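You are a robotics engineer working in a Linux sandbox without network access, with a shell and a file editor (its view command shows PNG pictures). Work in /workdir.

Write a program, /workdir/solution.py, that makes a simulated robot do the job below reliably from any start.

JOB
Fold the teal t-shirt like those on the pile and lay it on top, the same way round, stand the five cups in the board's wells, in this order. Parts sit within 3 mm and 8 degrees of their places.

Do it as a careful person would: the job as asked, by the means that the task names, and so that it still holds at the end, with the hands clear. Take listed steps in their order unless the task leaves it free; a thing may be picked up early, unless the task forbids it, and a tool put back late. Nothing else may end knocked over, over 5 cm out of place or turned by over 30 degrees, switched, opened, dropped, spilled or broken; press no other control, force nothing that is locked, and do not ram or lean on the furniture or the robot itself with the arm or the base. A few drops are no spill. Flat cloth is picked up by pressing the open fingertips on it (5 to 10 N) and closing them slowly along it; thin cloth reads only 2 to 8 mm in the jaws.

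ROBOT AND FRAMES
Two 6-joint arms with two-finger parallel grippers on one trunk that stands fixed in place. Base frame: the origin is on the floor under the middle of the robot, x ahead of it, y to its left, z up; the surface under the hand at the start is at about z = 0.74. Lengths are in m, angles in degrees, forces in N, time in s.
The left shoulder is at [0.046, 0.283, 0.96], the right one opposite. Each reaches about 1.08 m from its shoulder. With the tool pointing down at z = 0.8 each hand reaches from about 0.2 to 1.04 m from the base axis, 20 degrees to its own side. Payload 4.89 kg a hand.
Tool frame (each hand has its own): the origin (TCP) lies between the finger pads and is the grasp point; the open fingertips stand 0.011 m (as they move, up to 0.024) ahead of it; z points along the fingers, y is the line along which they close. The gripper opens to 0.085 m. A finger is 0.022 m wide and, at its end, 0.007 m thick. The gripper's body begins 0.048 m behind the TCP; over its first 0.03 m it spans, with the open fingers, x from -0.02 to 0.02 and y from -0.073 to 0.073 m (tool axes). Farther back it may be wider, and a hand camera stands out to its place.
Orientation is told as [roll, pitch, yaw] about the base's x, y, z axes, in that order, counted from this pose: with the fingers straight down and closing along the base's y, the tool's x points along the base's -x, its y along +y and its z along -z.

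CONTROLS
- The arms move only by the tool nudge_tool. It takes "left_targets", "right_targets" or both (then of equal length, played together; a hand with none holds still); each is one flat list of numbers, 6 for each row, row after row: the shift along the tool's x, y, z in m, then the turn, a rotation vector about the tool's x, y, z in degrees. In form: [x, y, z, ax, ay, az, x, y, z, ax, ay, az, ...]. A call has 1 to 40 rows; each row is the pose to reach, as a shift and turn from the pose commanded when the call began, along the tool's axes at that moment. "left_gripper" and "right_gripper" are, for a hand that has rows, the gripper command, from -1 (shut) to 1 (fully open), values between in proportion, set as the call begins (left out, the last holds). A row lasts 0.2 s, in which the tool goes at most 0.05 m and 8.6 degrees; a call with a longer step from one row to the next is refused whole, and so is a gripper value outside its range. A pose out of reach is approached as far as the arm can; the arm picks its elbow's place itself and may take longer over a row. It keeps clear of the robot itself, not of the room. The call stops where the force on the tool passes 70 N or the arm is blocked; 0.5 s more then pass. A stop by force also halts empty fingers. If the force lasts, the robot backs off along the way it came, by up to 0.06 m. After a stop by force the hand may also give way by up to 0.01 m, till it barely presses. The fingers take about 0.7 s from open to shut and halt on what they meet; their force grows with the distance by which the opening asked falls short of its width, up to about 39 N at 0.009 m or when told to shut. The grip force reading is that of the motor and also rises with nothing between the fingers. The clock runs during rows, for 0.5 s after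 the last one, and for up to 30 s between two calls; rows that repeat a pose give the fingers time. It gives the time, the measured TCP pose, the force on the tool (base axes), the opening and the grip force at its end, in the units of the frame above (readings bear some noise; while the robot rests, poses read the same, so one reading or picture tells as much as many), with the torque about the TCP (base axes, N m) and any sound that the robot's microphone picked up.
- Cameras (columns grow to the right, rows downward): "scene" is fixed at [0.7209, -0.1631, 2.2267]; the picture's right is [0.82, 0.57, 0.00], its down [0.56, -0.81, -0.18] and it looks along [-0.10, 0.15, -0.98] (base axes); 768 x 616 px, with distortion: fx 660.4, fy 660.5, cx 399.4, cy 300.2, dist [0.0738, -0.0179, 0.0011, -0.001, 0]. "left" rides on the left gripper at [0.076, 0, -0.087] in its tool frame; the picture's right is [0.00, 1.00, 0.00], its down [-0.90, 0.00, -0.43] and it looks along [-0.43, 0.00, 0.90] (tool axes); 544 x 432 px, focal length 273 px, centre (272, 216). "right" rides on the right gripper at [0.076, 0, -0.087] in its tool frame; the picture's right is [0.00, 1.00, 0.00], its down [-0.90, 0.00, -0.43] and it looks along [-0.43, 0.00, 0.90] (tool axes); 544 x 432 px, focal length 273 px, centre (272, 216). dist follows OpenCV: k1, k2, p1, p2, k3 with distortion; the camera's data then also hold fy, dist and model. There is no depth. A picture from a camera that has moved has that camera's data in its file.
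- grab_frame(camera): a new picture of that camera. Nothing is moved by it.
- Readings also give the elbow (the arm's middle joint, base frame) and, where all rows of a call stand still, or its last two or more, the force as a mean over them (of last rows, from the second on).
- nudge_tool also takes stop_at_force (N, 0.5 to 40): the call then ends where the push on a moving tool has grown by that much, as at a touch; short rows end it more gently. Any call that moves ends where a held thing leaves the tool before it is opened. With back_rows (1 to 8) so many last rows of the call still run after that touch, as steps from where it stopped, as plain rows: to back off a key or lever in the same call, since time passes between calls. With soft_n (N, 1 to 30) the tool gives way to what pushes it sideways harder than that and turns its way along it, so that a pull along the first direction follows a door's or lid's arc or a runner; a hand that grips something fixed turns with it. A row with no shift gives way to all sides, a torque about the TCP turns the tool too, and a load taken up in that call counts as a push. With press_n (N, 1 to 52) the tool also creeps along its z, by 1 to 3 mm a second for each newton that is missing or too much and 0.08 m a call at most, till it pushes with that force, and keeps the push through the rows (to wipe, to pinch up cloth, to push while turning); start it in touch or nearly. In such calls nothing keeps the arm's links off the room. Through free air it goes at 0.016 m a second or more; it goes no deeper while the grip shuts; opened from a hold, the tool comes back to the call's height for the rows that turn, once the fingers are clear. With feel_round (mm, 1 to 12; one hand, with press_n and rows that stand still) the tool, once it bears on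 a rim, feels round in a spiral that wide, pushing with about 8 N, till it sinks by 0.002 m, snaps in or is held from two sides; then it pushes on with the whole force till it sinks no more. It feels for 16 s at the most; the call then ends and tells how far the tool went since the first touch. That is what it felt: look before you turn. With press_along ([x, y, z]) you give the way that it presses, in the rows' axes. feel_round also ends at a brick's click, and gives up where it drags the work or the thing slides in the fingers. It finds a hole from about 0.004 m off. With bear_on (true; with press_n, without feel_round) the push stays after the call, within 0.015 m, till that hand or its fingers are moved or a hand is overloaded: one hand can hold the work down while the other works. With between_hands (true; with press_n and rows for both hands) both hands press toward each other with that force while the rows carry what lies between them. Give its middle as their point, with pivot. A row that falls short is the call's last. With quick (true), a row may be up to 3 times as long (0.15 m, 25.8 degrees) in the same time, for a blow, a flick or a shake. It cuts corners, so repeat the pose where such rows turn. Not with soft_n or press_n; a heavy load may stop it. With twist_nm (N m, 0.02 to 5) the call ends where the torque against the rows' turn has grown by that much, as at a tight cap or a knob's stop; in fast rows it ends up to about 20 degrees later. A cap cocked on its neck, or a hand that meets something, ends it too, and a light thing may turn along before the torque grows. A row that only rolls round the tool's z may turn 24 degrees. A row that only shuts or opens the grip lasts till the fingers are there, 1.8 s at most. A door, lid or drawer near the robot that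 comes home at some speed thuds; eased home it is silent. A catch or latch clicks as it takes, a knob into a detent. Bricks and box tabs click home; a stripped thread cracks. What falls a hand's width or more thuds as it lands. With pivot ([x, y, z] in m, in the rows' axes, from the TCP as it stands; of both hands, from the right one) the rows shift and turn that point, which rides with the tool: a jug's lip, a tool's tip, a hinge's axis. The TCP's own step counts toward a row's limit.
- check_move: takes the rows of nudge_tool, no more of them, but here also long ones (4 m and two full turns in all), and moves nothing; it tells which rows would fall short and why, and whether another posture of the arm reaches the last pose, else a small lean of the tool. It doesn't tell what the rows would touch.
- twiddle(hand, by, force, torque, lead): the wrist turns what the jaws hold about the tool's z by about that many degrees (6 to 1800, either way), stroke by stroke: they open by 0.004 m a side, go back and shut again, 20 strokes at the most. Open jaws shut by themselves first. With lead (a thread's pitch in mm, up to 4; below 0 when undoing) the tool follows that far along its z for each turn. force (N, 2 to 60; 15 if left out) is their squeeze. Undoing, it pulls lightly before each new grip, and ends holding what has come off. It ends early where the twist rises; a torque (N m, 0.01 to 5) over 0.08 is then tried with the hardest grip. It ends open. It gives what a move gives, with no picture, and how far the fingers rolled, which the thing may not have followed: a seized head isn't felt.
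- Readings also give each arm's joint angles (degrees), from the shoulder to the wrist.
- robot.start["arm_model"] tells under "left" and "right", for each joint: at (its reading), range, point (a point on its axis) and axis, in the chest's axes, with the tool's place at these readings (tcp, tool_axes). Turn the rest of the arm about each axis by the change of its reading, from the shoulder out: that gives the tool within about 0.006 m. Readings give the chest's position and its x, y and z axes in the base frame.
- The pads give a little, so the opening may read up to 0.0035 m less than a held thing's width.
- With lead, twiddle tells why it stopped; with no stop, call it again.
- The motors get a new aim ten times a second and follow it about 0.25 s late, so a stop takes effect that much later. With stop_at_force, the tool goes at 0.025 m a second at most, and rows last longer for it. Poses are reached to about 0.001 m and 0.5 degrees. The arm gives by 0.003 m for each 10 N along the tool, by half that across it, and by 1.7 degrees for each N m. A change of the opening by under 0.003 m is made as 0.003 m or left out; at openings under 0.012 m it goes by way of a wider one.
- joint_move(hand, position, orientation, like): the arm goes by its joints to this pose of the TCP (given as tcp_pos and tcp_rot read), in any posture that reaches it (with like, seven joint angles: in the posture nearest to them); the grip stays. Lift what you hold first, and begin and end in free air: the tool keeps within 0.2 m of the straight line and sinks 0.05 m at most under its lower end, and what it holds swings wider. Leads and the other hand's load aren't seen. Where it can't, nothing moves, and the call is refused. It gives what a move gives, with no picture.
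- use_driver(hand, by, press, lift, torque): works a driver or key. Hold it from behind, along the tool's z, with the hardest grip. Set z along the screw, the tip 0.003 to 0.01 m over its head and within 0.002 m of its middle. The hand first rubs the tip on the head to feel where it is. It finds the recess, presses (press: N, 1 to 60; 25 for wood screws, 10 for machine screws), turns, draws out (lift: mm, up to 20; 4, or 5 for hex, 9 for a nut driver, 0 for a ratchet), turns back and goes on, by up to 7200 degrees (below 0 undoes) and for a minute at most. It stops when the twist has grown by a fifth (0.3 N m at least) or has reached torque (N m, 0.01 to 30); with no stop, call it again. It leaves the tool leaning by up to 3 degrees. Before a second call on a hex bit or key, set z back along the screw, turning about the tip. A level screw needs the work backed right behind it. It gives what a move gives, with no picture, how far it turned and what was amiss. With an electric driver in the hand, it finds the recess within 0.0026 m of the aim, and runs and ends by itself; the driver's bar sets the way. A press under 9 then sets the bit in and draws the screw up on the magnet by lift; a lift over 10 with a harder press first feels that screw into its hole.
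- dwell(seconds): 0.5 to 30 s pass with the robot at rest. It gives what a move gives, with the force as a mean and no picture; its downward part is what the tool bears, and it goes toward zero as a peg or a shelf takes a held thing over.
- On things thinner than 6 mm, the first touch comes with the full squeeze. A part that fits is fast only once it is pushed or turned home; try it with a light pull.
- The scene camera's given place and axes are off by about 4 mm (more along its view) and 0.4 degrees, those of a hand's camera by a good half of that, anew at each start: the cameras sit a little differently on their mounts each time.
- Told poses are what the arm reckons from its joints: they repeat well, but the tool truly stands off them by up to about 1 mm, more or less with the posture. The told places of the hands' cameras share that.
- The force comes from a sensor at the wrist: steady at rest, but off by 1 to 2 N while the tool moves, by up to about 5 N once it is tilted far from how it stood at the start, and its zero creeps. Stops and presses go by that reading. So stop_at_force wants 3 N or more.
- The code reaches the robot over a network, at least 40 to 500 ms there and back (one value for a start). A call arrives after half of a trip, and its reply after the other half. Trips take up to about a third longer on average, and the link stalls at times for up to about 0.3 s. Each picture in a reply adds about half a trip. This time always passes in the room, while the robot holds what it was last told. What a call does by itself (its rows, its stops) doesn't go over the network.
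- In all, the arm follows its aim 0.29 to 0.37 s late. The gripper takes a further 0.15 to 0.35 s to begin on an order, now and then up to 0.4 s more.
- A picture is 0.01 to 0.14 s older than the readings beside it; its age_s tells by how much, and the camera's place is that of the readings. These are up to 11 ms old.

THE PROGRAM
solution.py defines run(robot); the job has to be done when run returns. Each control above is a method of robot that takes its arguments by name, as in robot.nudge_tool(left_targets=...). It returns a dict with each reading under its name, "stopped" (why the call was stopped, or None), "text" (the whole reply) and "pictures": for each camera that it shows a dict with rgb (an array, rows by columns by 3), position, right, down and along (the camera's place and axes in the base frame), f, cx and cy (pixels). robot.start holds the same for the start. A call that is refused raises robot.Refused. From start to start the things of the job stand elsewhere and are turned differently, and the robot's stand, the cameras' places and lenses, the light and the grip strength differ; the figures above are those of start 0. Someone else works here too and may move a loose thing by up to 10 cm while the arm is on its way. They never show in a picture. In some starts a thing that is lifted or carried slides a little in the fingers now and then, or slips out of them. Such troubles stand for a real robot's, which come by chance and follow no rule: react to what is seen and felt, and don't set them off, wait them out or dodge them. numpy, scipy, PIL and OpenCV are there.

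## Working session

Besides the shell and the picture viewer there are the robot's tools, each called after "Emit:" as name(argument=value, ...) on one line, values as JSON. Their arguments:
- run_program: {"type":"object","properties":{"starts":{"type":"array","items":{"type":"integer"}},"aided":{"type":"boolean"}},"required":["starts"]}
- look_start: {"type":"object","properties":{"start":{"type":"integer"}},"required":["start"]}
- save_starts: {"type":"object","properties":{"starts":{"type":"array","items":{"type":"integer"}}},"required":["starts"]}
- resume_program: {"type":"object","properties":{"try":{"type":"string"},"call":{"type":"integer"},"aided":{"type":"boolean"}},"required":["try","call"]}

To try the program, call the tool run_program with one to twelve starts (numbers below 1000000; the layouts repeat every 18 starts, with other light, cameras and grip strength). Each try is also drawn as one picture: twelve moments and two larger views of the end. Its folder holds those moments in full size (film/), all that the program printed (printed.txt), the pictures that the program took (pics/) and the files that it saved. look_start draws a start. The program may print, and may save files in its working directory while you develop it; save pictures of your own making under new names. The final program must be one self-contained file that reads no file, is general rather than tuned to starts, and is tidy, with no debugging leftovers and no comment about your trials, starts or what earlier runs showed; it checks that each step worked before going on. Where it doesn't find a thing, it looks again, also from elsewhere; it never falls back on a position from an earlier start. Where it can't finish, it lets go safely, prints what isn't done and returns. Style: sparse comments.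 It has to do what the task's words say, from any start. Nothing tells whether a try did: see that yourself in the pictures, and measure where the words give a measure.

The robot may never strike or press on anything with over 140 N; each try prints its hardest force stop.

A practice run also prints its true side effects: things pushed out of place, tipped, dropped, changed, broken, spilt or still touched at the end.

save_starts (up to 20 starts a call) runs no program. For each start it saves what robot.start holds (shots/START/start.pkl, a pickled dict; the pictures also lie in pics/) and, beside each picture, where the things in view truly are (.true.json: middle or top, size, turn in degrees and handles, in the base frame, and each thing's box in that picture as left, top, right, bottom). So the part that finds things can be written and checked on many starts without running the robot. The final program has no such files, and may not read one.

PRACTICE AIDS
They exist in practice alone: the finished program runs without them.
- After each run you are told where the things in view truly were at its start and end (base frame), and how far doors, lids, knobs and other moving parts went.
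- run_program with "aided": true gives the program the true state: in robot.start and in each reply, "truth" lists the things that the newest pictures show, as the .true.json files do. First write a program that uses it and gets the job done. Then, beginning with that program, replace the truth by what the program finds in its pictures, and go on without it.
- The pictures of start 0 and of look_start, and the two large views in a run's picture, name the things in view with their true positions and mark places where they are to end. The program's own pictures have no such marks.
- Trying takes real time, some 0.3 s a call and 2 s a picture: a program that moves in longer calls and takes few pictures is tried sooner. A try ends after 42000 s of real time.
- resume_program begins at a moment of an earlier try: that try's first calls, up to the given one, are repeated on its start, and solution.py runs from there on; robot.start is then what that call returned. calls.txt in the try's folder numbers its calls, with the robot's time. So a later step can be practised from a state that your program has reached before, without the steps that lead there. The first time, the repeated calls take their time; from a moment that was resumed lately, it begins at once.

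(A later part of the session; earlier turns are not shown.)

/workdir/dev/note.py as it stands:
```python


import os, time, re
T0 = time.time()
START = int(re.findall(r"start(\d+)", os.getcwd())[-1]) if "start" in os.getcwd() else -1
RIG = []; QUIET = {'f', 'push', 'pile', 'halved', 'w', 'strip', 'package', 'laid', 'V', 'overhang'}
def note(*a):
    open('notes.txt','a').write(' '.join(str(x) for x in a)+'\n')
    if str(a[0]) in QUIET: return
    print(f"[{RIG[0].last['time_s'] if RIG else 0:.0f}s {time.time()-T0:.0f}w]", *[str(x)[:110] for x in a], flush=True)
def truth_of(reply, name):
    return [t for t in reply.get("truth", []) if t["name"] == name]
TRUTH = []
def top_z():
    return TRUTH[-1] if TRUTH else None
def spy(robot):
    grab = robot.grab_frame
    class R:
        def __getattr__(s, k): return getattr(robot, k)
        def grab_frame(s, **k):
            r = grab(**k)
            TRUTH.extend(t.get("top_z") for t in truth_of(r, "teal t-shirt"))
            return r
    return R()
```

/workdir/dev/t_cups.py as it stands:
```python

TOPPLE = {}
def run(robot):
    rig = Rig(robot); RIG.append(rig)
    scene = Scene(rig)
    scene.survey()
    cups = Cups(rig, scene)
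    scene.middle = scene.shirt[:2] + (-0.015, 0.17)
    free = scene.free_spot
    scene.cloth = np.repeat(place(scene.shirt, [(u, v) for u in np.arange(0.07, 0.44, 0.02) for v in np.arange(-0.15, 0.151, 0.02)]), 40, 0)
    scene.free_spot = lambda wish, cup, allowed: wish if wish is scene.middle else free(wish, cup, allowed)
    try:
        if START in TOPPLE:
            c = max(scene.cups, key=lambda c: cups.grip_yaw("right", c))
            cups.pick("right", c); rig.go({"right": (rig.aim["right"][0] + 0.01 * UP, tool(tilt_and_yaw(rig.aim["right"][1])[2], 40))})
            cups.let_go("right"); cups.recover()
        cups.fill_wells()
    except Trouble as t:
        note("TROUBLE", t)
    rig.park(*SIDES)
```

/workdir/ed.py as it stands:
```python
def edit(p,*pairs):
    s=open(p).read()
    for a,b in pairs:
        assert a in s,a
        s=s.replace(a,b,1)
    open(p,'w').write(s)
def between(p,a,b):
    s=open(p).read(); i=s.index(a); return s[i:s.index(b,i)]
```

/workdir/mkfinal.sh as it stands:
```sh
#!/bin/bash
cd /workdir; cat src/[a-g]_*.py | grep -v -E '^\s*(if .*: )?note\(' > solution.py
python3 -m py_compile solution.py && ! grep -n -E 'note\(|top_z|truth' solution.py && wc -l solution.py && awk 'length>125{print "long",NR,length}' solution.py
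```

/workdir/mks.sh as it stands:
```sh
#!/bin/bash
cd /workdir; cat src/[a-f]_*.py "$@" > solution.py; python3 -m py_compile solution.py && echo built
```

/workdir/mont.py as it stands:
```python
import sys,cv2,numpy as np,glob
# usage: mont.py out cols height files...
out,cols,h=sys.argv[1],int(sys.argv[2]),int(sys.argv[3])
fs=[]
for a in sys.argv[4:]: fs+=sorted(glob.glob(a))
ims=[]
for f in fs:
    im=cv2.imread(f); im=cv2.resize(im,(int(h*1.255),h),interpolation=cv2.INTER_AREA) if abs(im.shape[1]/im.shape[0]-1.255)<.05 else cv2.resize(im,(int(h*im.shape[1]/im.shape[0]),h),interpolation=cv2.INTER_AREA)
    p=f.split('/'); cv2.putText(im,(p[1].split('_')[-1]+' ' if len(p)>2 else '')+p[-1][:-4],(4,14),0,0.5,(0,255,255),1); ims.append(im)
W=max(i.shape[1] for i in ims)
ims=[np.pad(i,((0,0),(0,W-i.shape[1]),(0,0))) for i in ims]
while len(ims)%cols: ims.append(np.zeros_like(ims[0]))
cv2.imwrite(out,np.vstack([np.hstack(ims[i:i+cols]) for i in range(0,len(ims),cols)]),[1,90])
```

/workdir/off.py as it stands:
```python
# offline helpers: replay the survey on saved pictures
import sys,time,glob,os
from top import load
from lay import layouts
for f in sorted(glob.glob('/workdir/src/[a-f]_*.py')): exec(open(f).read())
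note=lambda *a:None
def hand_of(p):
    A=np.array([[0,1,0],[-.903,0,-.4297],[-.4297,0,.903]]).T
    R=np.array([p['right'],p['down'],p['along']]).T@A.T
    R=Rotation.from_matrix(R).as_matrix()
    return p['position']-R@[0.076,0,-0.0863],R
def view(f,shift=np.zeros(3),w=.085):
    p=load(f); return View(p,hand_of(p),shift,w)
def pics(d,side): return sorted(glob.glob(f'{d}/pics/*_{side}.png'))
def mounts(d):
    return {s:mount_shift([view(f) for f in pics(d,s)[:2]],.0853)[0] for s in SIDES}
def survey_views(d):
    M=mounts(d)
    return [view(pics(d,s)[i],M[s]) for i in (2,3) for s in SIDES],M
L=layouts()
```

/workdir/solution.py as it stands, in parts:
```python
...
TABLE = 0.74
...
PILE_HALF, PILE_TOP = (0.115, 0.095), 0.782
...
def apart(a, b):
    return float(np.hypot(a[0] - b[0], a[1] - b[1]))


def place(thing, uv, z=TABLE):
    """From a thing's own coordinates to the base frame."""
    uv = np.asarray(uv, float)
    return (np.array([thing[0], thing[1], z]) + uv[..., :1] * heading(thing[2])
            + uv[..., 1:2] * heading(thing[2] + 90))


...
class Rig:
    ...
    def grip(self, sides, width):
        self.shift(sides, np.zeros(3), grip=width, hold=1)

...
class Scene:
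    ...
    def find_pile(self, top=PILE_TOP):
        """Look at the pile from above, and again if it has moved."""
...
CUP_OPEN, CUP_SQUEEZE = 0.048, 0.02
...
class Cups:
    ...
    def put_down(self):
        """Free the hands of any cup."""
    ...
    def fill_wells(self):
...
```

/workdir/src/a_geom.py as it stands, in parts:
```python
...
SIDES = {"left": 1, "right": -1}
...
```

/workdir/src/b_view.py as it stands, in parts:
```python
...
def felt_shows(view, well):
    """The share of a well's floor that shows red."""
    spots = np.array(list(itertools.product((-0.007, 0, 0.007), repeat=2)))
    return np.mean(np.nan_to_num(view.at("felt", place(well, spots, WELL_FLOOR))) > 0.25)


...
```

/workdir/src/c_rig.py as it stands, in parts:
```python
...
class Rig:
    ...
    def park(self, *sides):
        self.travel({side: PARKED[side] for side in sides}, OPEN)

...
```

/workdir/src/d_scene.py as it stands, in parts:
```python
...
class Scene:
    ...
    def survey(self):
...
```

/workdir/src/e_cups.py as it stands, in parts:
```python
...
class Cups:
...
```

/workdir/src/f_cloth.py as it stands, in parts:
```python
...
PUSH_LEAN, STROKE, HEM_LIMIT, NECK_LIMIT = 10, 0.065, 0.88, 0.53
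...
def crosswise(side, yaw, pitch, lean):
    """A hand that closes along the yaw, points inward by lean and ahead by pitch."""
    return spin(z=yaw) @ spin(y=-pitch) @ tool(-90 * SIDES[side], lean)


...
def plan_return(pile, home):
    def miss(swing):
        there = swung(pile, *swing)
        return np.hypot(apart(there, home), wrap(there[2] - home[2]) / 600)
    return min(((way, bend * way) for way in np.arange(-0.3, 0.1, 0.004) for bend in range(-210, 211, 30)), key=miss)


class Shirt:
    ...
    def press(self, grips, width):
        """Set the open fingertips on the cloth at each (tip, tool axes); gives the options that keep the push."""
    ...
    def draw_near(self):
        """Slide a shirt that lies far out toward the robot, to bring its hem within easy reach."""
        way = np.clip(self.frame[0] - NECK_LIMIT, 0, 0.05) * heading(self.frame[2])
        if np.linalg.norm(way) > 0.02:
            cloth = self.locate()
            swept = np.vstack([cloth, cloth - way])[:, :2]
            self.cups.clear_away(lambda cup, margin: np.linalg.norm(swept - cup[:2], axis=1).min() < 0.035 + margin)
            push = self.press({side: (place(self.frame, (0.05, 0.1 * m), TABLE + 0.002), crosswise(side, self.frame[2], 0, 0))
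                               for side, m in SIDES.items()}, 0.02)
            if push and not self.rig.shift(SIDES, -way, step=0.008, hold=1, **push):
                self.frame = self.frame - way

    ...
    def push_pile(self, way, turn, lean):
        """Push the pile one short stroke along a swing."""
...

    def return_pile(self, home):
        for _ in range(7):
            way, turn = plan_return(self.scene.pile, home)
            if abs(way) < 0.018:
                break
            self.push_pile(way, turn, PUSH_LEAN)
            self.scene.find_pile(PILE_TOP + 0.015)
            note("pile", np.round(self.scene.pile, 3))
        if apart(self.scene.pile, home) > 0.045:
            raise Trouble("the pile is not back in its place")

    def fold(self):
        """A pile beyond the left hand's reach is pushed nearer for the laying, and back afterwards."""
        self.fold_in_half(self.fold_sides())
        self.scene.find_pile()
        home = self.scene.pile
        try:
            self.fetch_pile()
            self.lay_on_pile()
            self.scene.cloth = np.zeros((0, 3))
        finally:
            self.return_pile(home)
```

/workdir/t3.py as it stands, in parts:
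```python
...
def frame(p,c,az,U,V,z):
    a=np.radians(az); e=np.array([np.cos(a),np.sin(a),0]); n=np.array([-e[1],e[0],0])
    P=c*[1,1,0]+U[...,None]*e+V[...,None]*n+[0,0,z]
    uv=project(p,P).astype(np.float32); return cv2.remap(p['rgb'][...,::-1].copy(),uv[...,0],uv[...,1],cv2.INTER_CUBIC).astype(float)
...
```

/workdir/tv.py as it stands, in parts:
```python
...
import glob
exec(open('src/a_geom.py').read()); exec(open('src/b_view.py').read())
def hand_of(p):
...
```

View /workdir/v/a.png

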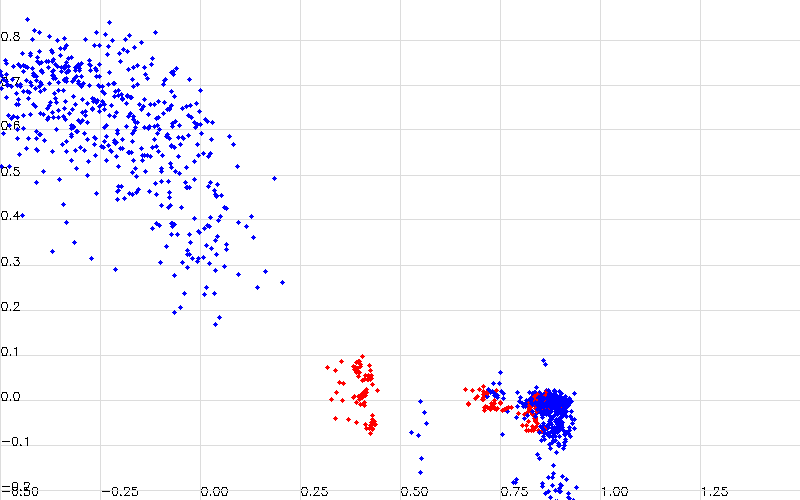

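```bash
cd /workdir && python3 - <<'EOF'
from ed import edit
edit("src/b_view.py",("WELL_FLOOR))) > 0.25)","WELL_FLOOR))) > 0.17)"))
EOF
cat dev/t_near.py; cat > dev/t_mix.py <<'EOF'

run_cups = run
def run(robot):
    if START == 241:
        return run_cups(robot)
    robot = spy(robot)
    rig = Rig(robot); RIG.append(rig)
    scene = Scene(rig)
    scene.survey()
    cups = Cups(rig, scene)
    shirt = Shirt(rig, scene, cups)
    try:
        shirt.draw_near()
    except Trouble as t:
        note("TROUBLE", t)
    rig.park(*SIDES)
EOF
./mks.sh dev/note.py dev/t_cups.py dev/t_mix.py
```

```text
def run(robot):
    robot = spy(robot)
    rig = Rig(robot); RIG.append(rig)
    scene = Scene(rig); scene.survey()
    cups = Cups(rig, scene); shirt = Shirt(rig, scene, cups)
    take = cups.take
    def logged(side, pose):
        note("take", np.round(pose[0], 4), np.round(tilt_and_yaw(pose[1])))
        take(side, pose); note("held", rig.width(side))
    cups.take = logged
    n = [0]; rec = cups.recover
    def recover():
        n[0] += 1
        if n[0] > 2: raise SystemExit
        rec()
    cups.recover = recover
    try: shirt.draw_near()
    except (Trouble, SystemExit) as t: note("TROUBLE", t)
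built
```

Emit:
run_program(starts=[241,245,263,281,223], aided=true)

```text
start 241: the program ran to its end; ended at 288 s after 173 calls; force stops 0; side effects: none; picture: runs/036_start241/film.png
truly, at the start (base frame, m): teal t-shirt middle [0.834, 0.1, 0.742], its own corners (two of the hem, then the upper outer ends) [[1.066, 0.266, 0.742], [1.065, -0.067, 0.742], [0.719, -0.153, 0.743], [0.719, 0.352, 0.743]], the middle of its top edge [0.631, 0.1, 0.742], 100% lying open; prize board middle [0.853, 0.529, 0.75], turned 69.0 degrees; prize cup middle [0.701, -0.217, 0.771], turned -168.0 degrees; prize cup middle [0.623, -0.328, 0.771], turned -61.0 degrees; prize cup middle [0.726, -0.307, 0.771], turned -147.0 degrees; prize cup middle [0.68, -0.151, 0.771], turned 133.0 degrees; prize cup middle [0.646, -0.216, 0.771], turned -173.0 degrees
truly, at the end (base frame, m): teal t-shirt middle [0.834, 0.1, 0.742], its own corners (two of the hem, then the upper outer ends) [[1.066, 0.266, 0.742], [1.065, -0.067, 0.742], [0.719, -0.153, 0.743], [0.719, 0.352, 0.743]], the middle of its top edge [0.631, 0.1, 0.742], 100% lying open; prize board middle [0.852, 0.529, 0.75], turned 69.0 degrees; prize cup middle [0.852, 0.53, 0.785], turned 159.0 degrees; prize cup middle [0.755, 0.567, 0.785], turned -111.0 degrees; prize cup middle [0.803, 0.548, 0.785], turned 159.0 degrees; prize cup middle [0.901, 0.511, 0.785], turned 159.0 degrees; prize cup middle [0.949, 0.492, 0.785], turned 159.0 degrees
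[30s 36w] high carry
[46s 56w] tap 4 True 0.0 1.0 0.6
[286s 316w] board [] [0.71, 0.87, 0.9, 0.81, 0.78]

start 245: the program ran to its end; ended at 54 s after 33 calls; force stops 0; side effects: none; picture: runs/036_start245/film.png
truly, at the start (base frame, m): teal t-shirt middle [0.784, 0.15, 0.742], its own corners (two of the hem, then the upper outer ends) [[1.016, 0.316, 0.742], [1.015, -0.017, 0.742], [0.669, -0.103, 0.743], [0.669, 0.402, 0.743]], the middle of its top edge [0.581, 0.15, 0.742], 100% lying open; prize board middle [0.865, 0.461, 0.75], turned -93.0 degrees; prize cup middle [0.612, -0.347, 0.771], turned 14.0 degrees; prize cup middle [0.659, -0.251, 0.771], turned 86.0 degrees; prize cup middle [0.623, -0.085, 0.771], turned -12.0 degrees; prize cup middle [0.671, -0.383, 0.771], turned -135.0 degrees; prize cup middle [0.568, -0.124, 0.771], turned -5.0 degrees; folded teal t-shirt middle [0.823, -0.224, 0.771], turned -90.0 degrees; folded teal t-shirt middle [0.818, -0.23, 0.75], turned -93.0 degrees
truly, at the end (base frame, m): teal t-shirt middle [0.735, 0.15, 0.742], its own corners (two of the hem, then the upper outer ends) [[0.966, 0.317, 0.742], [0.967, -0.016, 0.742], [0.622, -0.102, 0.742], [0.621, 0.401, 0.742]], the middle of its top edge [0.532, 0.15, 0.742], 100% lying open; prize board middle [0.865, 0.461, 0.75], turned -93.0 degrees; prize cup middle [0.612, -0.347, 0.771], turned 14.0 degrees; prize cup middle [0.659, -0.251, 0.771], turned 86.0 degrees; prize cup middle [0.625, -0.18, 0.771], turned -12.0 degrees; prize cup middle [0.671, -0.383, 0.771], turned -135.0 degrees; prize cup middle [0.568, -0.124, 0.771], turned -5.0 degrees

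start 263: the program ran to its end; ended at 70 s after 42 calls; force stops 0; side effects: none; picture: runs/036_start263/film.png
truly, at the start (base frame, m): teal t-shirt middle [0.784, 0.15, 0.742], its own corners (two of the hem, then the upper outer ends) [[1.016, 0.316, 0.742], [1.015, -0.017, 0.742], [0.669, -0.103, 0.743], [0.669, 0.402, 0.743]], the middle of its top edge [0.581, 0.15, 0.742], 100% lying open; prize board middle [0.865, 0.461, 0.75], turned -93.0 degrees; prize cup middle [0.612, -0.347, 0.771], turned 14.0 degrees; prize cup middle [0.659, -0.251, 0.771], turned 86.0 degrees; prize cup middle [0.623, -0.085, 0.771], turned -12.0 degrees; prize cup middle [0.671, -0.383, 0.771], turned -135.0 degrees; prize cup middle [0.568, -0.124, 0.771], turned -5.0 degrees; folded teal t-shirt middle [0.823, -0.224, 0.771], turned -90.0 degrees; folded teal t-shirt middle [0.818, -0.23, 0.75], turned -93.0 degrees
truly, at the end (base frame, m): teal t-shirt middle [0.736, 0.15, 0.742], its own corners (two of the hem, then the upper outer ends) [[0.967, 0.318, 0.742], [0.968, -0.015, 0.742], [0.623, -0.102, 0.742], [0.623, 0.401, 0.741]], the middle of its top edge [0.533, 0.15, 0.742], 100% lying open; prize board middle [0.865, 0.461, 0.75], turned -93.0 degrees; prize cup middle [0.612, -0.347, 0.771], turned 14.0 degrees; prize cup middle [0.659, -0.251, 0.771], turned 86.0 degrees; prize cup middle [0.641, -0.159, 0.771], turned -10.0 degrees; prize cup middle [0.671, -0.383, 0.771], turned -135.0 degrees; prize cup middle [0.568, -0.124, 0.771], turned -5.0 degrees

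start 281: the program ran to its end; ended at 47 s after 34 calls; force stops 0; side effects: none; picture: runs/036_start281/film.png
truly, at the start (base frame, m): teal t-shirt middle [0.784, 0.15, 0.742], its own corners (two of the hem, then the upper outer ends) [[1.016, 0.316, 0.742], [1.015, -0.017, 0.742], [0.669, -0.103, 0.743], [0.669, 0.402, 0.743]], the middle of its top edge [0.581, 0.15, 0.742], 100% lying open; prize board middle [0.865, 0.461, 0.75], turned -93.0 degrees; prize cup middle [0.612, -0.347, 0.771], turned 14.0 degrees; prize cup middle [0.659, -0.251, 0.771], turned 86.0 degrees; prize cup middle [0.623, -0.085, 0.771], turned -12.0 degrees; prize cup middle [0.671, -0.383, 0.771], turned -135.0 degrees; prize cup middle [0.568, -0.124, 0.771], turned -5.0 degrees; folded teal t-shirt middle [0.823, -0.224, 0.771], turned -90.0 degrees; folded teal t-shirt middle [0.818, -0.23, 0.75], turned -93.0 degrees
truly, at the end (base frame, m): teal t-shirt middle [0.735, 0.15, 0.742], its own corners (two of the hem, then the upper outer ends) [[0.967, 0.316, 0.742], [0.967, -0.017, 0.742], [0.623, -0.102, 0.742], [0.623, 0.401, 0.741]], the middle of its top edge [0.533, 0.15, 0.742], 100% lying open; prize board middle [0.865, 0.461, 0.75], turned -93.0 degrees; prize cup middle [0.612, -0.347, 0.771], turned 14.0 degrees; prize cup middle [0.659, -0.251, 0.771], turned 86.0 degrees; prize cup middle [0.625, -0.18, 0.771], turned -12.0 degrees; prize cup middle [0.671, -0.383, 0.771], turned -135.0 degrees; prize cup middle [0.568, -0.124, 0.771], turned -5.0 degrees

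start 223: the program ran to its end; ended at 45 s after 35 calls; force stops 0; side effects: none; picture: runs/036_start223/film.png
truly, at the start (base frame, m): teal t-shirt middle [0.834, 0.1, 0.742], its own corners (two of the hem, then the upper outer ends) [[1.065, 0.267, 0.742], [1.065, -0.066, 0.742], [0.719, -0.152, 0.743], [0.719, 0.352, 0.743]], the middle of its top edge [0.631, 0.1, 0.742], 100% lying open; prize board middle [0.853, 0.529, 0.75], turned 69.0 degrees; prize cup middle [0.701, -0.217, 0.771], turned -168.0 degrees; prize cup middle [0.623, -0.328, 0.771], turned -61.0 degrees; prize cup middle [0.726, -0.307, 0.771], turned -147.0 degrees; prize cup middle [0.68, -0.15, 0.771], turned 133.0 degrees; prize cup middle [0.646, -0.216, 0.771], turned -173.0 degrees
truly, at the end (base frame, m): teal t-shirt middle [0.785, 0.1, 0.742], its own corners (two of the hem, then the upper outer ends) [[1.016, 0.268, 0.742], [1.017, -0.065, 0.742], [0.672, -0.152, 0.742], [0.671, 0.352, 0.742]], the middle of its top edge [0.582, 0.1, 0.742], 100% lying open; prize board middle [0.853, 0.529, 0.75], turned 69.0 degrees; prize cup middle [0.701, -0.217, 0.771], turned -168.0 degrees; prize cup middle [0.623, -0.328, 0.771], turned -61.0 degrees; prize cup middle [0.726, -0.307, 0.771], turned -147.0 degrees; prize cup middle [0.683, -0.374, 0.771], turned 135.0 degrees; prize cup middle [0.646, -0.216, 0.771], turned -173.0 degrees
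[20s 32w] high carry
```

```bash
cd /workdir && cat > src/g_main.py <<'EOF'


def run(robot):
    rig = Rig(robot)
    scene = Scene(rig)
    cups = Cups(rig, scene)
    undone = ["folding the shirt onto the pile", "standing the cups in the wells"]
    try:
        scene.survey()
        Shirt(rig, scene, cups).fold()
        undone.pop(0)
        cups.fill_wells()
    except (Trouble, robot.Refused) as trouble:
        print(f"Stopped, as {trouble}. Not done: {'; '.join(undone)}.")
        cups.put_down()
        rig.grip(SIDES, CUP_OPEN)
    rig.park(*SIDES)
EOF
python3 - <<'EOF'
from ed import edit, between
old=between("src/f_cloth.py","    def return_pile(self, home):","    def fold(self):")
edit("src/f_cloth.py",(old,'''    def return_pile(self, home):
        with contextlib.suppress(Trouble):
            for _ in range(7):
                way, turn = plan_return(self.scene.pile, home)
                if abs(way) < 0.018:
                    break
                self.push_pile(way, turn, PUSH_LEAN)
                self.scene.find_pile(PILE_TOP + 0.015)
                note("pile", np.round(self.scene.pile, 3))
        if apart(self.scene.pile, home) > 0.045:
            print("The pile is not back in its place.")

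'''))
EOF
./mkfinal.sh; cp solution.py keep/final_b.py; grep -n '#' solution.py; python3 -m pyflakes solution.py 2>&1 | head
```

```text
1277 solution.py
long 1139 126
21:# Flat things are (x, y, heading); their own coordinates are u along the heading and v to its left.
87:# Seeing
369:# Moving. A pose is (TCP position, tool axes).
530:# The table as it is known
664:# Cups. Each is (x, y, heading, whether it lies).
874:        # The cup may hang lower than it was gripped, so the rim's height is felt.
926:# The shirt
934:# (u, lean, yaw at the end), from the steepest hand to the one that reaches farthest
python3.13: No module named pyflakes
```

```bash
cd /workdir && sed -n 1139p solution.py; python3 - <<'EOF'
from ed import edit
edit("src/f_cloth.py",('''            push = self.press({side: (place(self.frame, (0.05, 0.1 * m), TABLE + 0.002), crosswise(side, self.frame[2], 0, 0))
                               for side, m in SIDES.items()}, 0.02)
''','''            grips = {side: (place(self.frame, (0.05, 0.1 * m), TABLE + 0.002), crosswise(side, self.frame[2], 0, 0))
                     for side, m in SIDES.items()}
            push = self.press(grips, 0.02)
'''))
EOF
./mkfinal.sh; cp solution.py keep/final_b.py
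```

```text
            push = self.press({side: (place(self.frame, (0.05, 0.1 * m), TABLE + 0.002), crosswise(side, self.frame[2], 0, 0))
1278 solution.py
```

Emit:
run_program(starts=[300,302,305,306,307,308,312,313,314,315,316,317])

```text
start 300: the program ran to its end; ended at 638 s after 353 calls; force stops 0; side effects: none; picture: runs/037_start300/film.png
truly, at the start (base frame, m): teal t-shirt middle [0.834, 0.05, 0.742], its own corners (two of the hem, then the upper outer ends) [[1.066, 0.216, 0.742], [1.065, -0.117, 0.742], [0.719, -0.203, 0.743], [0.719, 0.302, 0.743]], the middle of its top edge [0.631, 0.05, 0.742], 100% lying open; prize board middle [0.77, 0.452, 0.75], turned 106.0 degrees; prize cup middle [0.622, -0.333, 0.771], turned -151.0 degrees; prize cup middle [0.635, -0.404, 0.771], turned -166.0 degrees; prize cup middle [0.701, -0.475, 0.771], turned 112.0 degrees; prize cup middle [0.678, -0.303, 0.771], turned 93.0 degrees; prize cup middle [0.641, -0.218, 0.771], turned 16.0 degrees; folded teal t-shirt middle [0.887, -0.34, 0.771], turned -98.0 degrees; folded teal t-shirt middle [0.881, -0.345, 0.75], turned -100.0 degrees
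truly, at the end (base frame, m): teal t-shirt middle [0.872, -0.337, 0.794], its own corners (two of the hem, then the upper outer ends) [[0.943, -0.284, 0.789], [0.937, -0.355, 0.787], [0.942, -0.383, 0.801], [0.94, -0.314, 0.798]], the middle of its top edge [0.991, -0.379, 0.781], 32% lying open; prize board middle [0.77, 0.452, 0.75], turned 106.0 degrees; prize cup middle [0.721, 0.439, 0.785], turned -164.0 degrees; prize cup middle [0.67, 0.424, 0.785], turned -164.0 degrees; prize cup middle [0.77, 0.452, 0.785], turned 105.0 degrees; prize cup middle [0.82, 0.466, 0.785], turned 107.0 degrees; prize cup middle [0.87, 0.481, 0.785], turned 16.0 degrees

start 302: the program ran to its end; ended at 711 s after 357 calls; force stops 0; side effects: none; picture: runs/037_start302/film.png
truly, at the start (base frame, m): teal t-shirt middle [0.834, -0.05, 0.742], its own corners (two of the hem, then the upper outer ends) [[1.066, 0.116, 0.742], [1.065, -0.217, 0.742], [0.719, -0.303, 0.743], [0.719, 0.202, 0.743]], the middle of its top edge [0.631, -0.05, 0.742], 100% lying open; prize board middle [0.825, 0.417, 0.75], turned -136.0 degrees; prize cup middle [0.609, -0.536, 0.771], turned -117.0 degrees; prize cup middle [0.635, -0.357, 0.771], turned -172.0 degrees; prize cup middle [0.751, -0.486, 0.771], turned -144.0 degrees; prize cup middle [0.669, -0.548, 0.771], turned -170.0 degrees; prize cup middle [0.712, -0.405, 0.771], turned -97.0 degrees
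truly, at the end (base frame, m): teal t-shirt middle [0.916, -0.398, 0.794], its own corners (two of the hem, then the upper outer ends) [[0.996, -0.347, 0.795], [0.98, -0.469, 0.791], [0.96, -0.383, 0.791], [0.993, -0.367, 0.803]], the middle of its top edge [1.027, -0.428, 0.783], 31% lying open; prize board middle [0.825, 0.417, 0.75], turned -136.0 degrees; prize cup middle [0.788, 0.454, 0.785], turned -136.0 degrees; prize cup middle [0.898, 0.343, 0.785], turned 133.0 degrees; prize cup middle [0.751, 0.491, 0.785], turned 134.0 degrees; prize cup middle [0.825, 0.417, 0.785], turned 134.0 degrees; prize cup middle [0.86, 0.38, 0.785], turned -136.0 degrees

start 305: the program ran to its end; ended at 567 s after 327 calls; force stops 0; side effects: none; picture: runs/037_start305/film.png
truly, at the start (base frame, m): teal t-shirt middle [0.679, -0.026, 0.742], its own corners (two of the hem, then the upper outer ends) [[0.911, 0.139, 0.742], [0.91, -0.194, 0.742], [0.563, -0.278, 0.743], [0.565, 0.227, 0.743]], the middle of its top edge [0.476, -0.025, 0.742], 100% lying open; prize board middle [0.585, 0.278, 0.75], turned -83.0 degrees; prize cup middle [0.613, -0.532, 0.771], turned 125.0 degrees; prize cup middle [0.616, -0.341, 0.771], turned 124.0 degrees; prize cup middle [0.515, -0.282, 0.771], turned -70.0 degrees; prize cup middle [0.482, -0.542, 0.771], turned -41.0 degrees; prize cup middle [0.507, -0.446, 0.771], turned -126.0 degrees; folded teal t-shirt middle [0.81, -0.391, 0.771], turned -81.0 degrees; folded teal t-shirt middle [0.805, -0.398, 0.75], turned -84.0 degrees
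truly, at the end (base frame, m): teal t-shirt middle [0.798, -0.383, 0.796], its own corners (two of the hem, then the upper outer ends) [[0.859, -0.329, 0.796], [0.868, -0.388, 0.79], [0.883, -0.421, 0.803], [0.821, -0.32, 0.809]], the middle of its top edge [0.903, -0.355, 0.783], 28% lying open; prize board middle [0.585, 0.278, 0.75], turned -83.0 degrees; prize cup middle [0.533, 0.27, 0.785], turned -173.0 degrees; prize cup middle [0.638, 0.284, 0.785], turned 97.0 degrees; prize cup middle [0.688, 0.291, 0.785], turned -82.0 degrees; prize cup middle [0.483, 0.265, 0.785], turned 7.0 degrees; prize cup middle [0.585, 0.278, 0.785], turned -83.0 degrees; folded teal t-shirt middle [0.809, -0.381, 0.771], turned -80.0 degrees; folded teal t-shirt middle [0.805, -0.384, 0.75], turned -82.0 degrees

start 306: the program ran to its end; ended at 455 s after 304 calls; force stops 0; side effects: none; picture: runs/037_start306/film.png
truly, at the start (base frame, m): teal t-shirt middle [0.734, 0.05, 0.742], its own corners (two of the hem, then the upper outer ends) [[0.966, 0.216, 0.742], [0.965, -0.117, 0.742], [0.619, -0.203, 0.743], [0.619, 0.302, 0.743]], the middle of its top edge [0.531, 0.05, 0.742], 100% lying open; prize board middle [0.689, 0.433, 0.75], turned -73.0 degrees; prize cup middle [0.635, -0.308, 0.771], turned -105.0 degrees; prize cup middle [0.553, -0.217, 0.771], turned 48.0 degrees; prize cup middle [0.674, -0.387, 0.771], turned 13.0 degrees; prize cup middle [0.52, -0.391, 0.771], turned -89.0 degrees; prize cup middle [0.644, -0.486, 0.771], turned -74.0 degrees; folded teal t-shirt middle [0.87, -0.241, 0.771], turned -78.0 degrees; folded teal t-shirt middle [0.866, -0.248, 0.75], turned -80.0 degrees
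truly, at the end (base frame, m): teal t-shirt middle [0.855, -0.241, 0.794], its own corners (two of the hem, then the upper outer ends) [[0.916, -0.202, 0.799], [0.93, -0.268, 0.791], [0.931, -0.212, 0.793], [0.895, -0.176, 0.81]], the middle of its top edge [0.965, -0.219, 0.783], 31% lying open; prize board middle [0.689, 0.433, 0.75], turned -73.0 degrees; prize cup middle [0.689, 0.432, 0.785], turned -73.0 degrees; prize cup middle [0.788, 0.462, 0.785], turned 107.0 degrees; prize cup middle [0.64, 0.417, 0.785], turned -74.0 degrees; prize cup middle [0.739, 0.448, 0.785], turned -73.0 degrees; prize cup middle [0.59, 0.403, 0.785], turned -74.0 degrees

start 307: the program ran to its end; ended at 502 s after 290 calls; force stops 0; side effects: none; picture: runs/037_start307/film.png
truly, at the start (base frame, m): teal t-shirt middle [0.684, 0.0, 0.742], its own corners (two of the hem, then the upper outer ends) [[0.915, 0.167, 0.742], [0.915, -0.166, 0.742], [0.569, -0.252, 0.743], [0.569, 0.252, 0.743]], the middle of its top edge [0.481, 0.0, 0.742], 100% lying open; prize board middle [0.714, 0.391, 0.75], turned -142.0 degrees; prize cup middle [0.494, -0.275, 0.771], turned -140.0 degrees; prize cup middle [0.628, -0.385, 0.771], turned 145.0 degrees; prize cup middle [0.54, -0.357, 0.771], turned -99.0 degrees; prize cup middle [0.583, -0.543, 0.771], turned -109.0 degrees; prize cup middle [0.547, -0.48, 0.771], turned -103.0 degrees; folded teal t-shirt middle [0.807, -0.363, 0.771], turned -77.0 degrees; folded teal t-shirt middle [0.803, -0.37, 0.75], turned -79.0 degrees
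truly, at the end (base frame, m): teal t-shirt middle [0.79, -0.362, 0.796], its own corners (two of the hem, then the upper outer ends) [[0.862, -0.315, 0.793], [0.846, -0.36, 0.801], [0.851, -0.381, 0.808], [0.809, -0.299, 0.818]], the middle of its top edge [0.892, -0.316, 0.783], 29% lying open; prize board middle [0.714, 0.391, 0.75], turned -142.0 degrees; prize cup middle [0.714, 0.39, 0.785], turned 128.0 degrees; prize cup middle [0.649, 0.472, 0.785], turned 129.0 degrees; prize cup middle [0.779, 0.309, 0.785], turned -142.0 degrees; prize cup middle [0.681, 0.432, 0.785], turned -142.0 degrees; prize cup middle [0.746, 0.35, 0.785], turned -142.0 degrees; folded teal t-shirt middle [0.804, -0.355, 0.771], turned -75.0 degrees; folded teal t-shirt middle [0.8, -0.359, 0.75], turned -78.0 degrees

start 308: the program ran to its end; ended at 792 s after 390 calls; force stops 0; side effects: none; picture: runs/037_start308/film.png
truly, at the start (base frame, m): teal t-shirt middle [0.834, 0.0, 0.742], its own corners (two of the hem, then the upper outer ends) [[1.066, 0.166, 0.742], [1.065, -0.167, 0.742], [0.719, -0.253, 0.743], [0.719, 0.252, 0.743]], the middle of its top edge [0.631, 0.0, 0.742], 100% lying open; prize board middle [0.794, 0.436, 0.75], turned 35.0 degrees; prize cup middle [0.636, -0.365, 0.771], turned -117.0 degrees; prize cup middle [0.726, -0.456, 0.771], turned 159.0 degrees; prize cup middle [0.778, -0.526, 0.771], turned -95.0 degrees; prize cup middle [0.811, -0.323, 0.771], turned -117.0 degrees; prize cup middle [0.849, -0.201, 0.771], turned 105.0 degrees
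truly, at the end (base frame, m): teal t-shirt middle [0.962, -0.355, 0.797], its own corners (two of the hem, then the upper outer ends) [[1.034, -0.318, 0.797], [1.042, -0.361, 0.793], [1.031, -0.4, 0.815], [1.02, -0.308, 0.813]], the middle of its top edge [1.072, -0.338, 0.783], 28% lying open; prize board middle [0.794, 0.436, 0.75], turned 35.0 degrees; prize cup middle [0.764, 0.478, 0.785], turned -145.0 degrees; prize cup middle [0.734, 0.521, 0.785], turned 125.0 degrees; prize cup middle [0.824, 0.393, 0.785], turned -145.0 degrees; prize cup middle [0.794, 0.437, 0.785], turned -145.0 degrees; prize cup middle [0.853, 0.349, 0.785], turned 34.0 degrees

start 312: the program ran to its end; ended at 631 s after 330 calls; force stops 0; side effects: none; picture: runs/037_start312/film.png
truly, at the start (base frame, m): teal t-shirt middle [0.784, 0.0, 0.742], its own corners (two of the hem, then the upper outer ends) [[1.016, 0.166, 0.742], [1.015, -0.167, 0.742], [0.669, -0.253, 0.743], [0.669, 0.252, 0.743]], the middle of its top edge [0.581, 0.0, 0.742], 100% lying open; prize board middle [0.776, 0.404, 0.75], turned -47.0 degrees; prize cup middle [0.576, -0.291, 0.771], turned 149.0 degrees; prize cup middle [0.565, -0.362, 0.771], turned -77.0 degrees; prize cup middle [0.611, -0.485, 0.771], turned 120.0 degrees; prize cup middle [0.623, -0.361, 0.771], turned -108.0 degrees; prize cup middle [0.564, -0.429, 0.771], turned -89.0 degrees
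truly, at the end (base frame, m): teal t-shirt middle [0.932, -0.36, 0.796], its own corners (two of the hem, then the upper outer ends) [[0.996, -0.298, 0.793], [0.987, -0.354, 0.797], [0.982, -0.379, 0.803], [0.979, -0.298, 0.808]], the middle of its top edge [1.049, -0.337, 0.783], 29% lying open; prize board middle [0.776, 0.404, 0.75], turned -47.0 degrees; prize cup middle [0.813, 0.439, 0.785], turned -137.0 degrees; prize cup middle [0.737, 0.37, 0.785], turned -47.0 degrees; prize cup middle [0.775, 0.404, 0.785], turned 132.0 degrees; prize cup middle [0.851, 0.475, 0.785], turned -47.0 degrees; prize cup middle [0.7, 0.333, 0.785], turned -47.0 degrees

start 313: the program ran to its end; ended at 180 s after 120 calls; force stops 0; side effects: none; picture: runs/037_start313/film.png
truly, at the start (base frame, m): teal t-shirt middle [0.834, 0.1, 0.742], its own corners (two of the hem, then the upper outer ends) [[1.066, 0.266, 0.742], [1.065, -0.067, 0.742], [0.719, -0.153, 0.743], [0.719, 0.352, 0.743]], the middle of its top edge [0.631, 0.1, 0.742], 100% lying open; prize board middle [0.853, 0.529, 0.75], turned 69.0 degrees; prize cup middle [0.701, -0.217, 0.771], turned -168.0 degrees; prize cup middle [0.623, -0.328, 0.771], turned -61.0 degrees; prize cup middle [0.726, -0.307, 0.771], turned -147.0 degrees; prize cup middle [0.68, -0.151, 0.771], turned 133.0 degrees; prize cup middle [0.646, -0.216, 0.771], turned -173.0 degrees; folded teal t-shirt middle [0.928, -0.238, 0.771], turned -89.0 degrees
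truly, at the end (base frame, m): teal t-shirt middle [0.784, 0.106, 0.748], its own corners (two of the hem, then the upper outer ends) [[1.008, 0.146, 0.756], [0.997, -0.028, 0.742], [0.679, 0.083, 0.765], [0.691, 0.154, 0.745]], the middle of its top edge [0.587, 0.118, 0.742], 60% lying open; prize board middle [0.853, 0.529, 0.75], turned 69.0 degrees; prize cup middle [0.701, -0.217, 0.771], turned -168.0 degrees; prize cup middle [0.623, -0.328, 0.771], turned -61.0 degrees; prize cup middle [0.726, -0.307, 0.771], turned -147.0 degrees; prize cup middle [0.685, -0.374, 0.771], turned 134.0 degrees; prize cup middle [0.646, -0.216, 0.771], turned -173.0 degrees
Stopped, as the shirt's sides are not folded in. Not done: folding the shirt onto the pile; standing the cups in the wells.

start 314: the program ran to its end; ended at 728 s after 445 calls; force stops 0; side effects: none; picture: runs/037_start314/film.png
truly, at the start (base frame, m): teal t-shirt middle [0.784, 0.0, 0.742], its own corners (two of the hem, then the upper outer ends) [[1.016, 0.166, 0.742], [1.015, -0.167, 0.742], [0.669, -0.253, 0.743], [0.669, 0.252, 0.743]], the middle of its top edge [0.581, 0.0, 0.742], 100% lying open; prize board middle [0.725, 0.406, 0.75], turned -151.0 degrees; prize cup middle [0.584, -0.248, 0.771], turned -170.0 degrees; prize cup middle [0.698, -0.472, 0.771], turned -135.0 degrees; prize cup middle [0.58, -0.332, 0.771], turned -172.0 degrees; prize cup middle [0.682, -0.558, 0.771], turned -84.0 degrees; prize cup middle [0.602, -0.455, 0.771], turned -138.0 degrees; folded teal t-shirt middle [0.909, -0.338, 0.771], turned -77.0 degrees; folded teal t-shirt middle [0.905, -0.345, 0.75], turned -79.0 degrees
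truly, at the end (base frame, m): teal t-shirt middle [0.897, -0.336, 0.794], its own corners (two of the hem, then the upper outer ends) [[0.97, -0.297, 0.799], [0.968, -0.33, 0.793], [0.974, -0.343, 0.804], [0.92, -0.279, 0.811]], the middle of its top edge [1.005, -0.306, 0.783], 29% lying open; prize board middle [0.725, 0.407, 0.75], turned -151.0 degrees; prize cup middle [0.775, 0.315, 0.785], turned 118.0 degrees; prize cup middle [0.675, 0.498, 0.785], turned 119.0 degrees; prize cup middle [0.75, 0.361, 0.785], turned 119.0 degrees; prize cup middle [0.724, 0.407, 0.785], turned -151.0 degrees; prize cup middle [0.7, 0.453, 0.785], turned 28.0 degrees

start 315: the program ran to its end; ended at 611 s after 342 calls; force stops 0; side effects: none; picture: runs/037_start315/film.png
truly, at the start (base frame, m): teal t-shirt middle [0.834, 0.0, 0.742], its own corners (two of the hem, then the upper outer ends) [[1.066, 0.166, 0.742], [1.065, -0.167, 0.742], [0.719, -0.253, 0.743], [0.719, 0.252, 0.743]], the middle of its top edge [0.631, 0.0, 0.742], 100% lying open; prize board middle [0.77, 0.364, 0.75], turned -82.0 degrees; prize cup middle [0.691, -0.348, 0.771], turned -95.0 degrees; prize cup middle [0.765, -0.346, 0.771], turned -140.0 degrees; prize cup middle [0.632, -0.304, 0.771], turned 161.0 degrees; prize cup middle [0.656, -0.508, 0.771], turned -165.0 degrees; prize cup middle [0.712, -0.452, 0.771], turned 139.0 degrees; folded teal t-shirt middle [0.992, -0.303, 0.771], turned -63.0 degrees; folded teal t-shirt middle [0.99, -0.311, 0.75], turned -65.0 degrees
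truly, at the end (base frame, m): teal t-shirt middle [0.994, -0.292, 0.796], its own corners (two of the hem, then the upper outer ends) [[1.044, -0.243, 0.79], [1.041, -0.302, 0.794], [1.069, -0.316, 0.81], [1.033, -0.249, 0.812]], the middle of its top edge [1.099, -0.251, 0.783], 29% lying open; prize board middle [0.77, 0.364, 0.75], turned -82.0 degrees; prize cup middle [0.873, 0.38, 0.785], turned -82.0 degrees; prize cup middle [0.719, 0.357, 0.785], turned -172.0 degrees; prize cup middle [0.822, 0.373, 0.785], turned -172.0 degrees; prize cup middle [0.77, 0.364, 0.785], turned -172.0 degrees; prize cup middle [0.668, 0.35, 0.785], turned -172.0 degrees

start 316: the program ran to its end; ended at 664 s after 410 calls; force stops 0; side effects: none; picture: runs/037_start316/film.png
truly, at the start (base frame, m): teal t-shirt middle [0.834, 0.0, 0.742], its own corners (two of the hem, then the upper outer ends) [[1.066, 0.166, 0.742], [1.065, -0.167, 0.742], [0.719, -0.253, 0.743], [0.719, 0.252, 0.743]], the middle of its top edge [0.631, 0.0, 0.742], 100% lying open; prize board middle [0.74, 0.323, 0.75], turned 80.0 degrees; prize cup middle [0.667, -0.425, 0.771], turned 104.0 degrees; prize cup middle [0.791, -0.259, 0.771], turned 129.0 degrees; prize cup middle [0.756, -0.326, 0.771], turned -58.0 degrees; prize cup middle [0.731, -0.393, 0.771], turned 120.0 degrees; prize cup middle [0.703, -0.533, 0.771], turned 61.0 degrees; folded teal t-shirt middle [0.963, -0.337, 0.771], turned -82.0 degrees; folded teal t-shirt middle [0.958, -0.344, 0.75], turned -85.0 degrees
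truly, at the end (base frame, m): teal t-shirt middle [0.959, -0.334, 0.795], its own corners (two of the hem, then the upper outer ends) [[1.023, -0.293, 0.79], [1.031, -0.344, 0.794], [1.036, -0.336, 0.805], [1.01, -0.255, 0.799]], the middle of its top edge [1.07, -0.307, 0.783], 29% lying open; prize board middle [0.74, 0.323, 0.75], turned 80.0 degrees; prize cup middle [0.842, 0.305, 0.785], turned 80.0 degrees; prize cup middle [0.689, 0.332, 0.785], turned 79.0 degrees; prize cup middle [0.792, 0.314, 0.785], turned -11.0 degrees; prize cup middle [0.741, 0.323, 0.785], turned 170.0 degrees; prize cup middle [0.638, 0.341, 0.785], turned 80.0 degrees

start 317: the program ran to its end; ended at 503 s after 275 calls; force stops 0; side effects: none; picture: runs/037_start317/film.png
truly, at the start (base frame, m): teal t-shirt middle [0.784, 0.15, 0.742], its own corners (two of the hem, then the upper outer ends) [[1.016, 0.316, 0.742], [1.015, -0.017, 0.742], [0.669, -0.103, 0.743], [0.669, 0.402, 0.743]], the middle of its top edge [0.581, 0.15, 0.742], 100% lying open; prize board middle [0.865, 0.461, 0.75], turned -93.0 degrees; prize cup middle [0.612, -0.347, 0.771], turned 14.0 degrees; prize cup middle [0.659, -0.251, 0.771], turned 86.0 degrees; prize cup middle [0.623, -0.085, 0.771], turned -12.0 degrees; prize cup middle [0.671, -0.383, 0.771], turned -135.0 degrees; prize cup middle [0.568, -0.124, 0.771], turned -5.0 degrees; folded teal t-shirt middle [0.823, -0.224, 0.771], turned -90.0 degrees; folded teal t-shirt middle [0.818, -0.23, 0.75], turned -93.0 degrees
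truly, at the end (base frame, m): teal t-shirt middle [0.811, -0.223, 0.795], its own corners (two of the hem, then the upper outer ends) [[0.89, -0.203, 0.794], [0.879, -0.226, 0.79], [0.895, -0.25, 0.797], [0.866, -0.154, 0.802]], the middle of its top edge [0.924, -0.221, 0.783], 28% lying open; prize board middle [0.865, 0.461, 0.75], turned -93.0 degrees; prize cup middle [0.813, 0.464, 0.785], turned -3.0 degrees; prize cup middle [0.865, 0.461, 0.785], turned 87.0 degrees; prize cup middle [0.916, 0.458, 0.785], turned -3.0 degrees; prize cup middle [0.761, 0.466, 0.785], turned -93.0 degrees; prize cup middle [0.968, 0.456, 0.785], turned -3.0 degrees
```

```bash
cd /workdir; cmp solution.py keep/final_b.py && python3 endv.py runs/037_start{300,302,305,306,307,308,312,314,315,316,317}; cat t24.py; ls runs/037_start313/pics/*.png | wc -l
```

```text
from off import *
import subprocess
d=sys.argv[1]; t0,t1=map(float,sys.argv[2:4])
T=[float(l.split()[1]) for l in open(d+'/calls.txt') if 'grab' in l]
fs=sorted(glob.glob(d+'/pics/*.png'))[3:]; keep=[]
for f,t in zip(fs,T):
    if t0<=t<=t1 and (len(sys.argv)<5 or sys.argv[4] in f):
        h=hand_of(load(f)); print(f.split('/')[-1][:5],round(t),np.round(h[0],3),np.round(tilt_and_yaw(h[1]))); keep.append(f)
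subprocess.run(['python3','mont.py','v/m.jpg','4','270']+keep)
30
```

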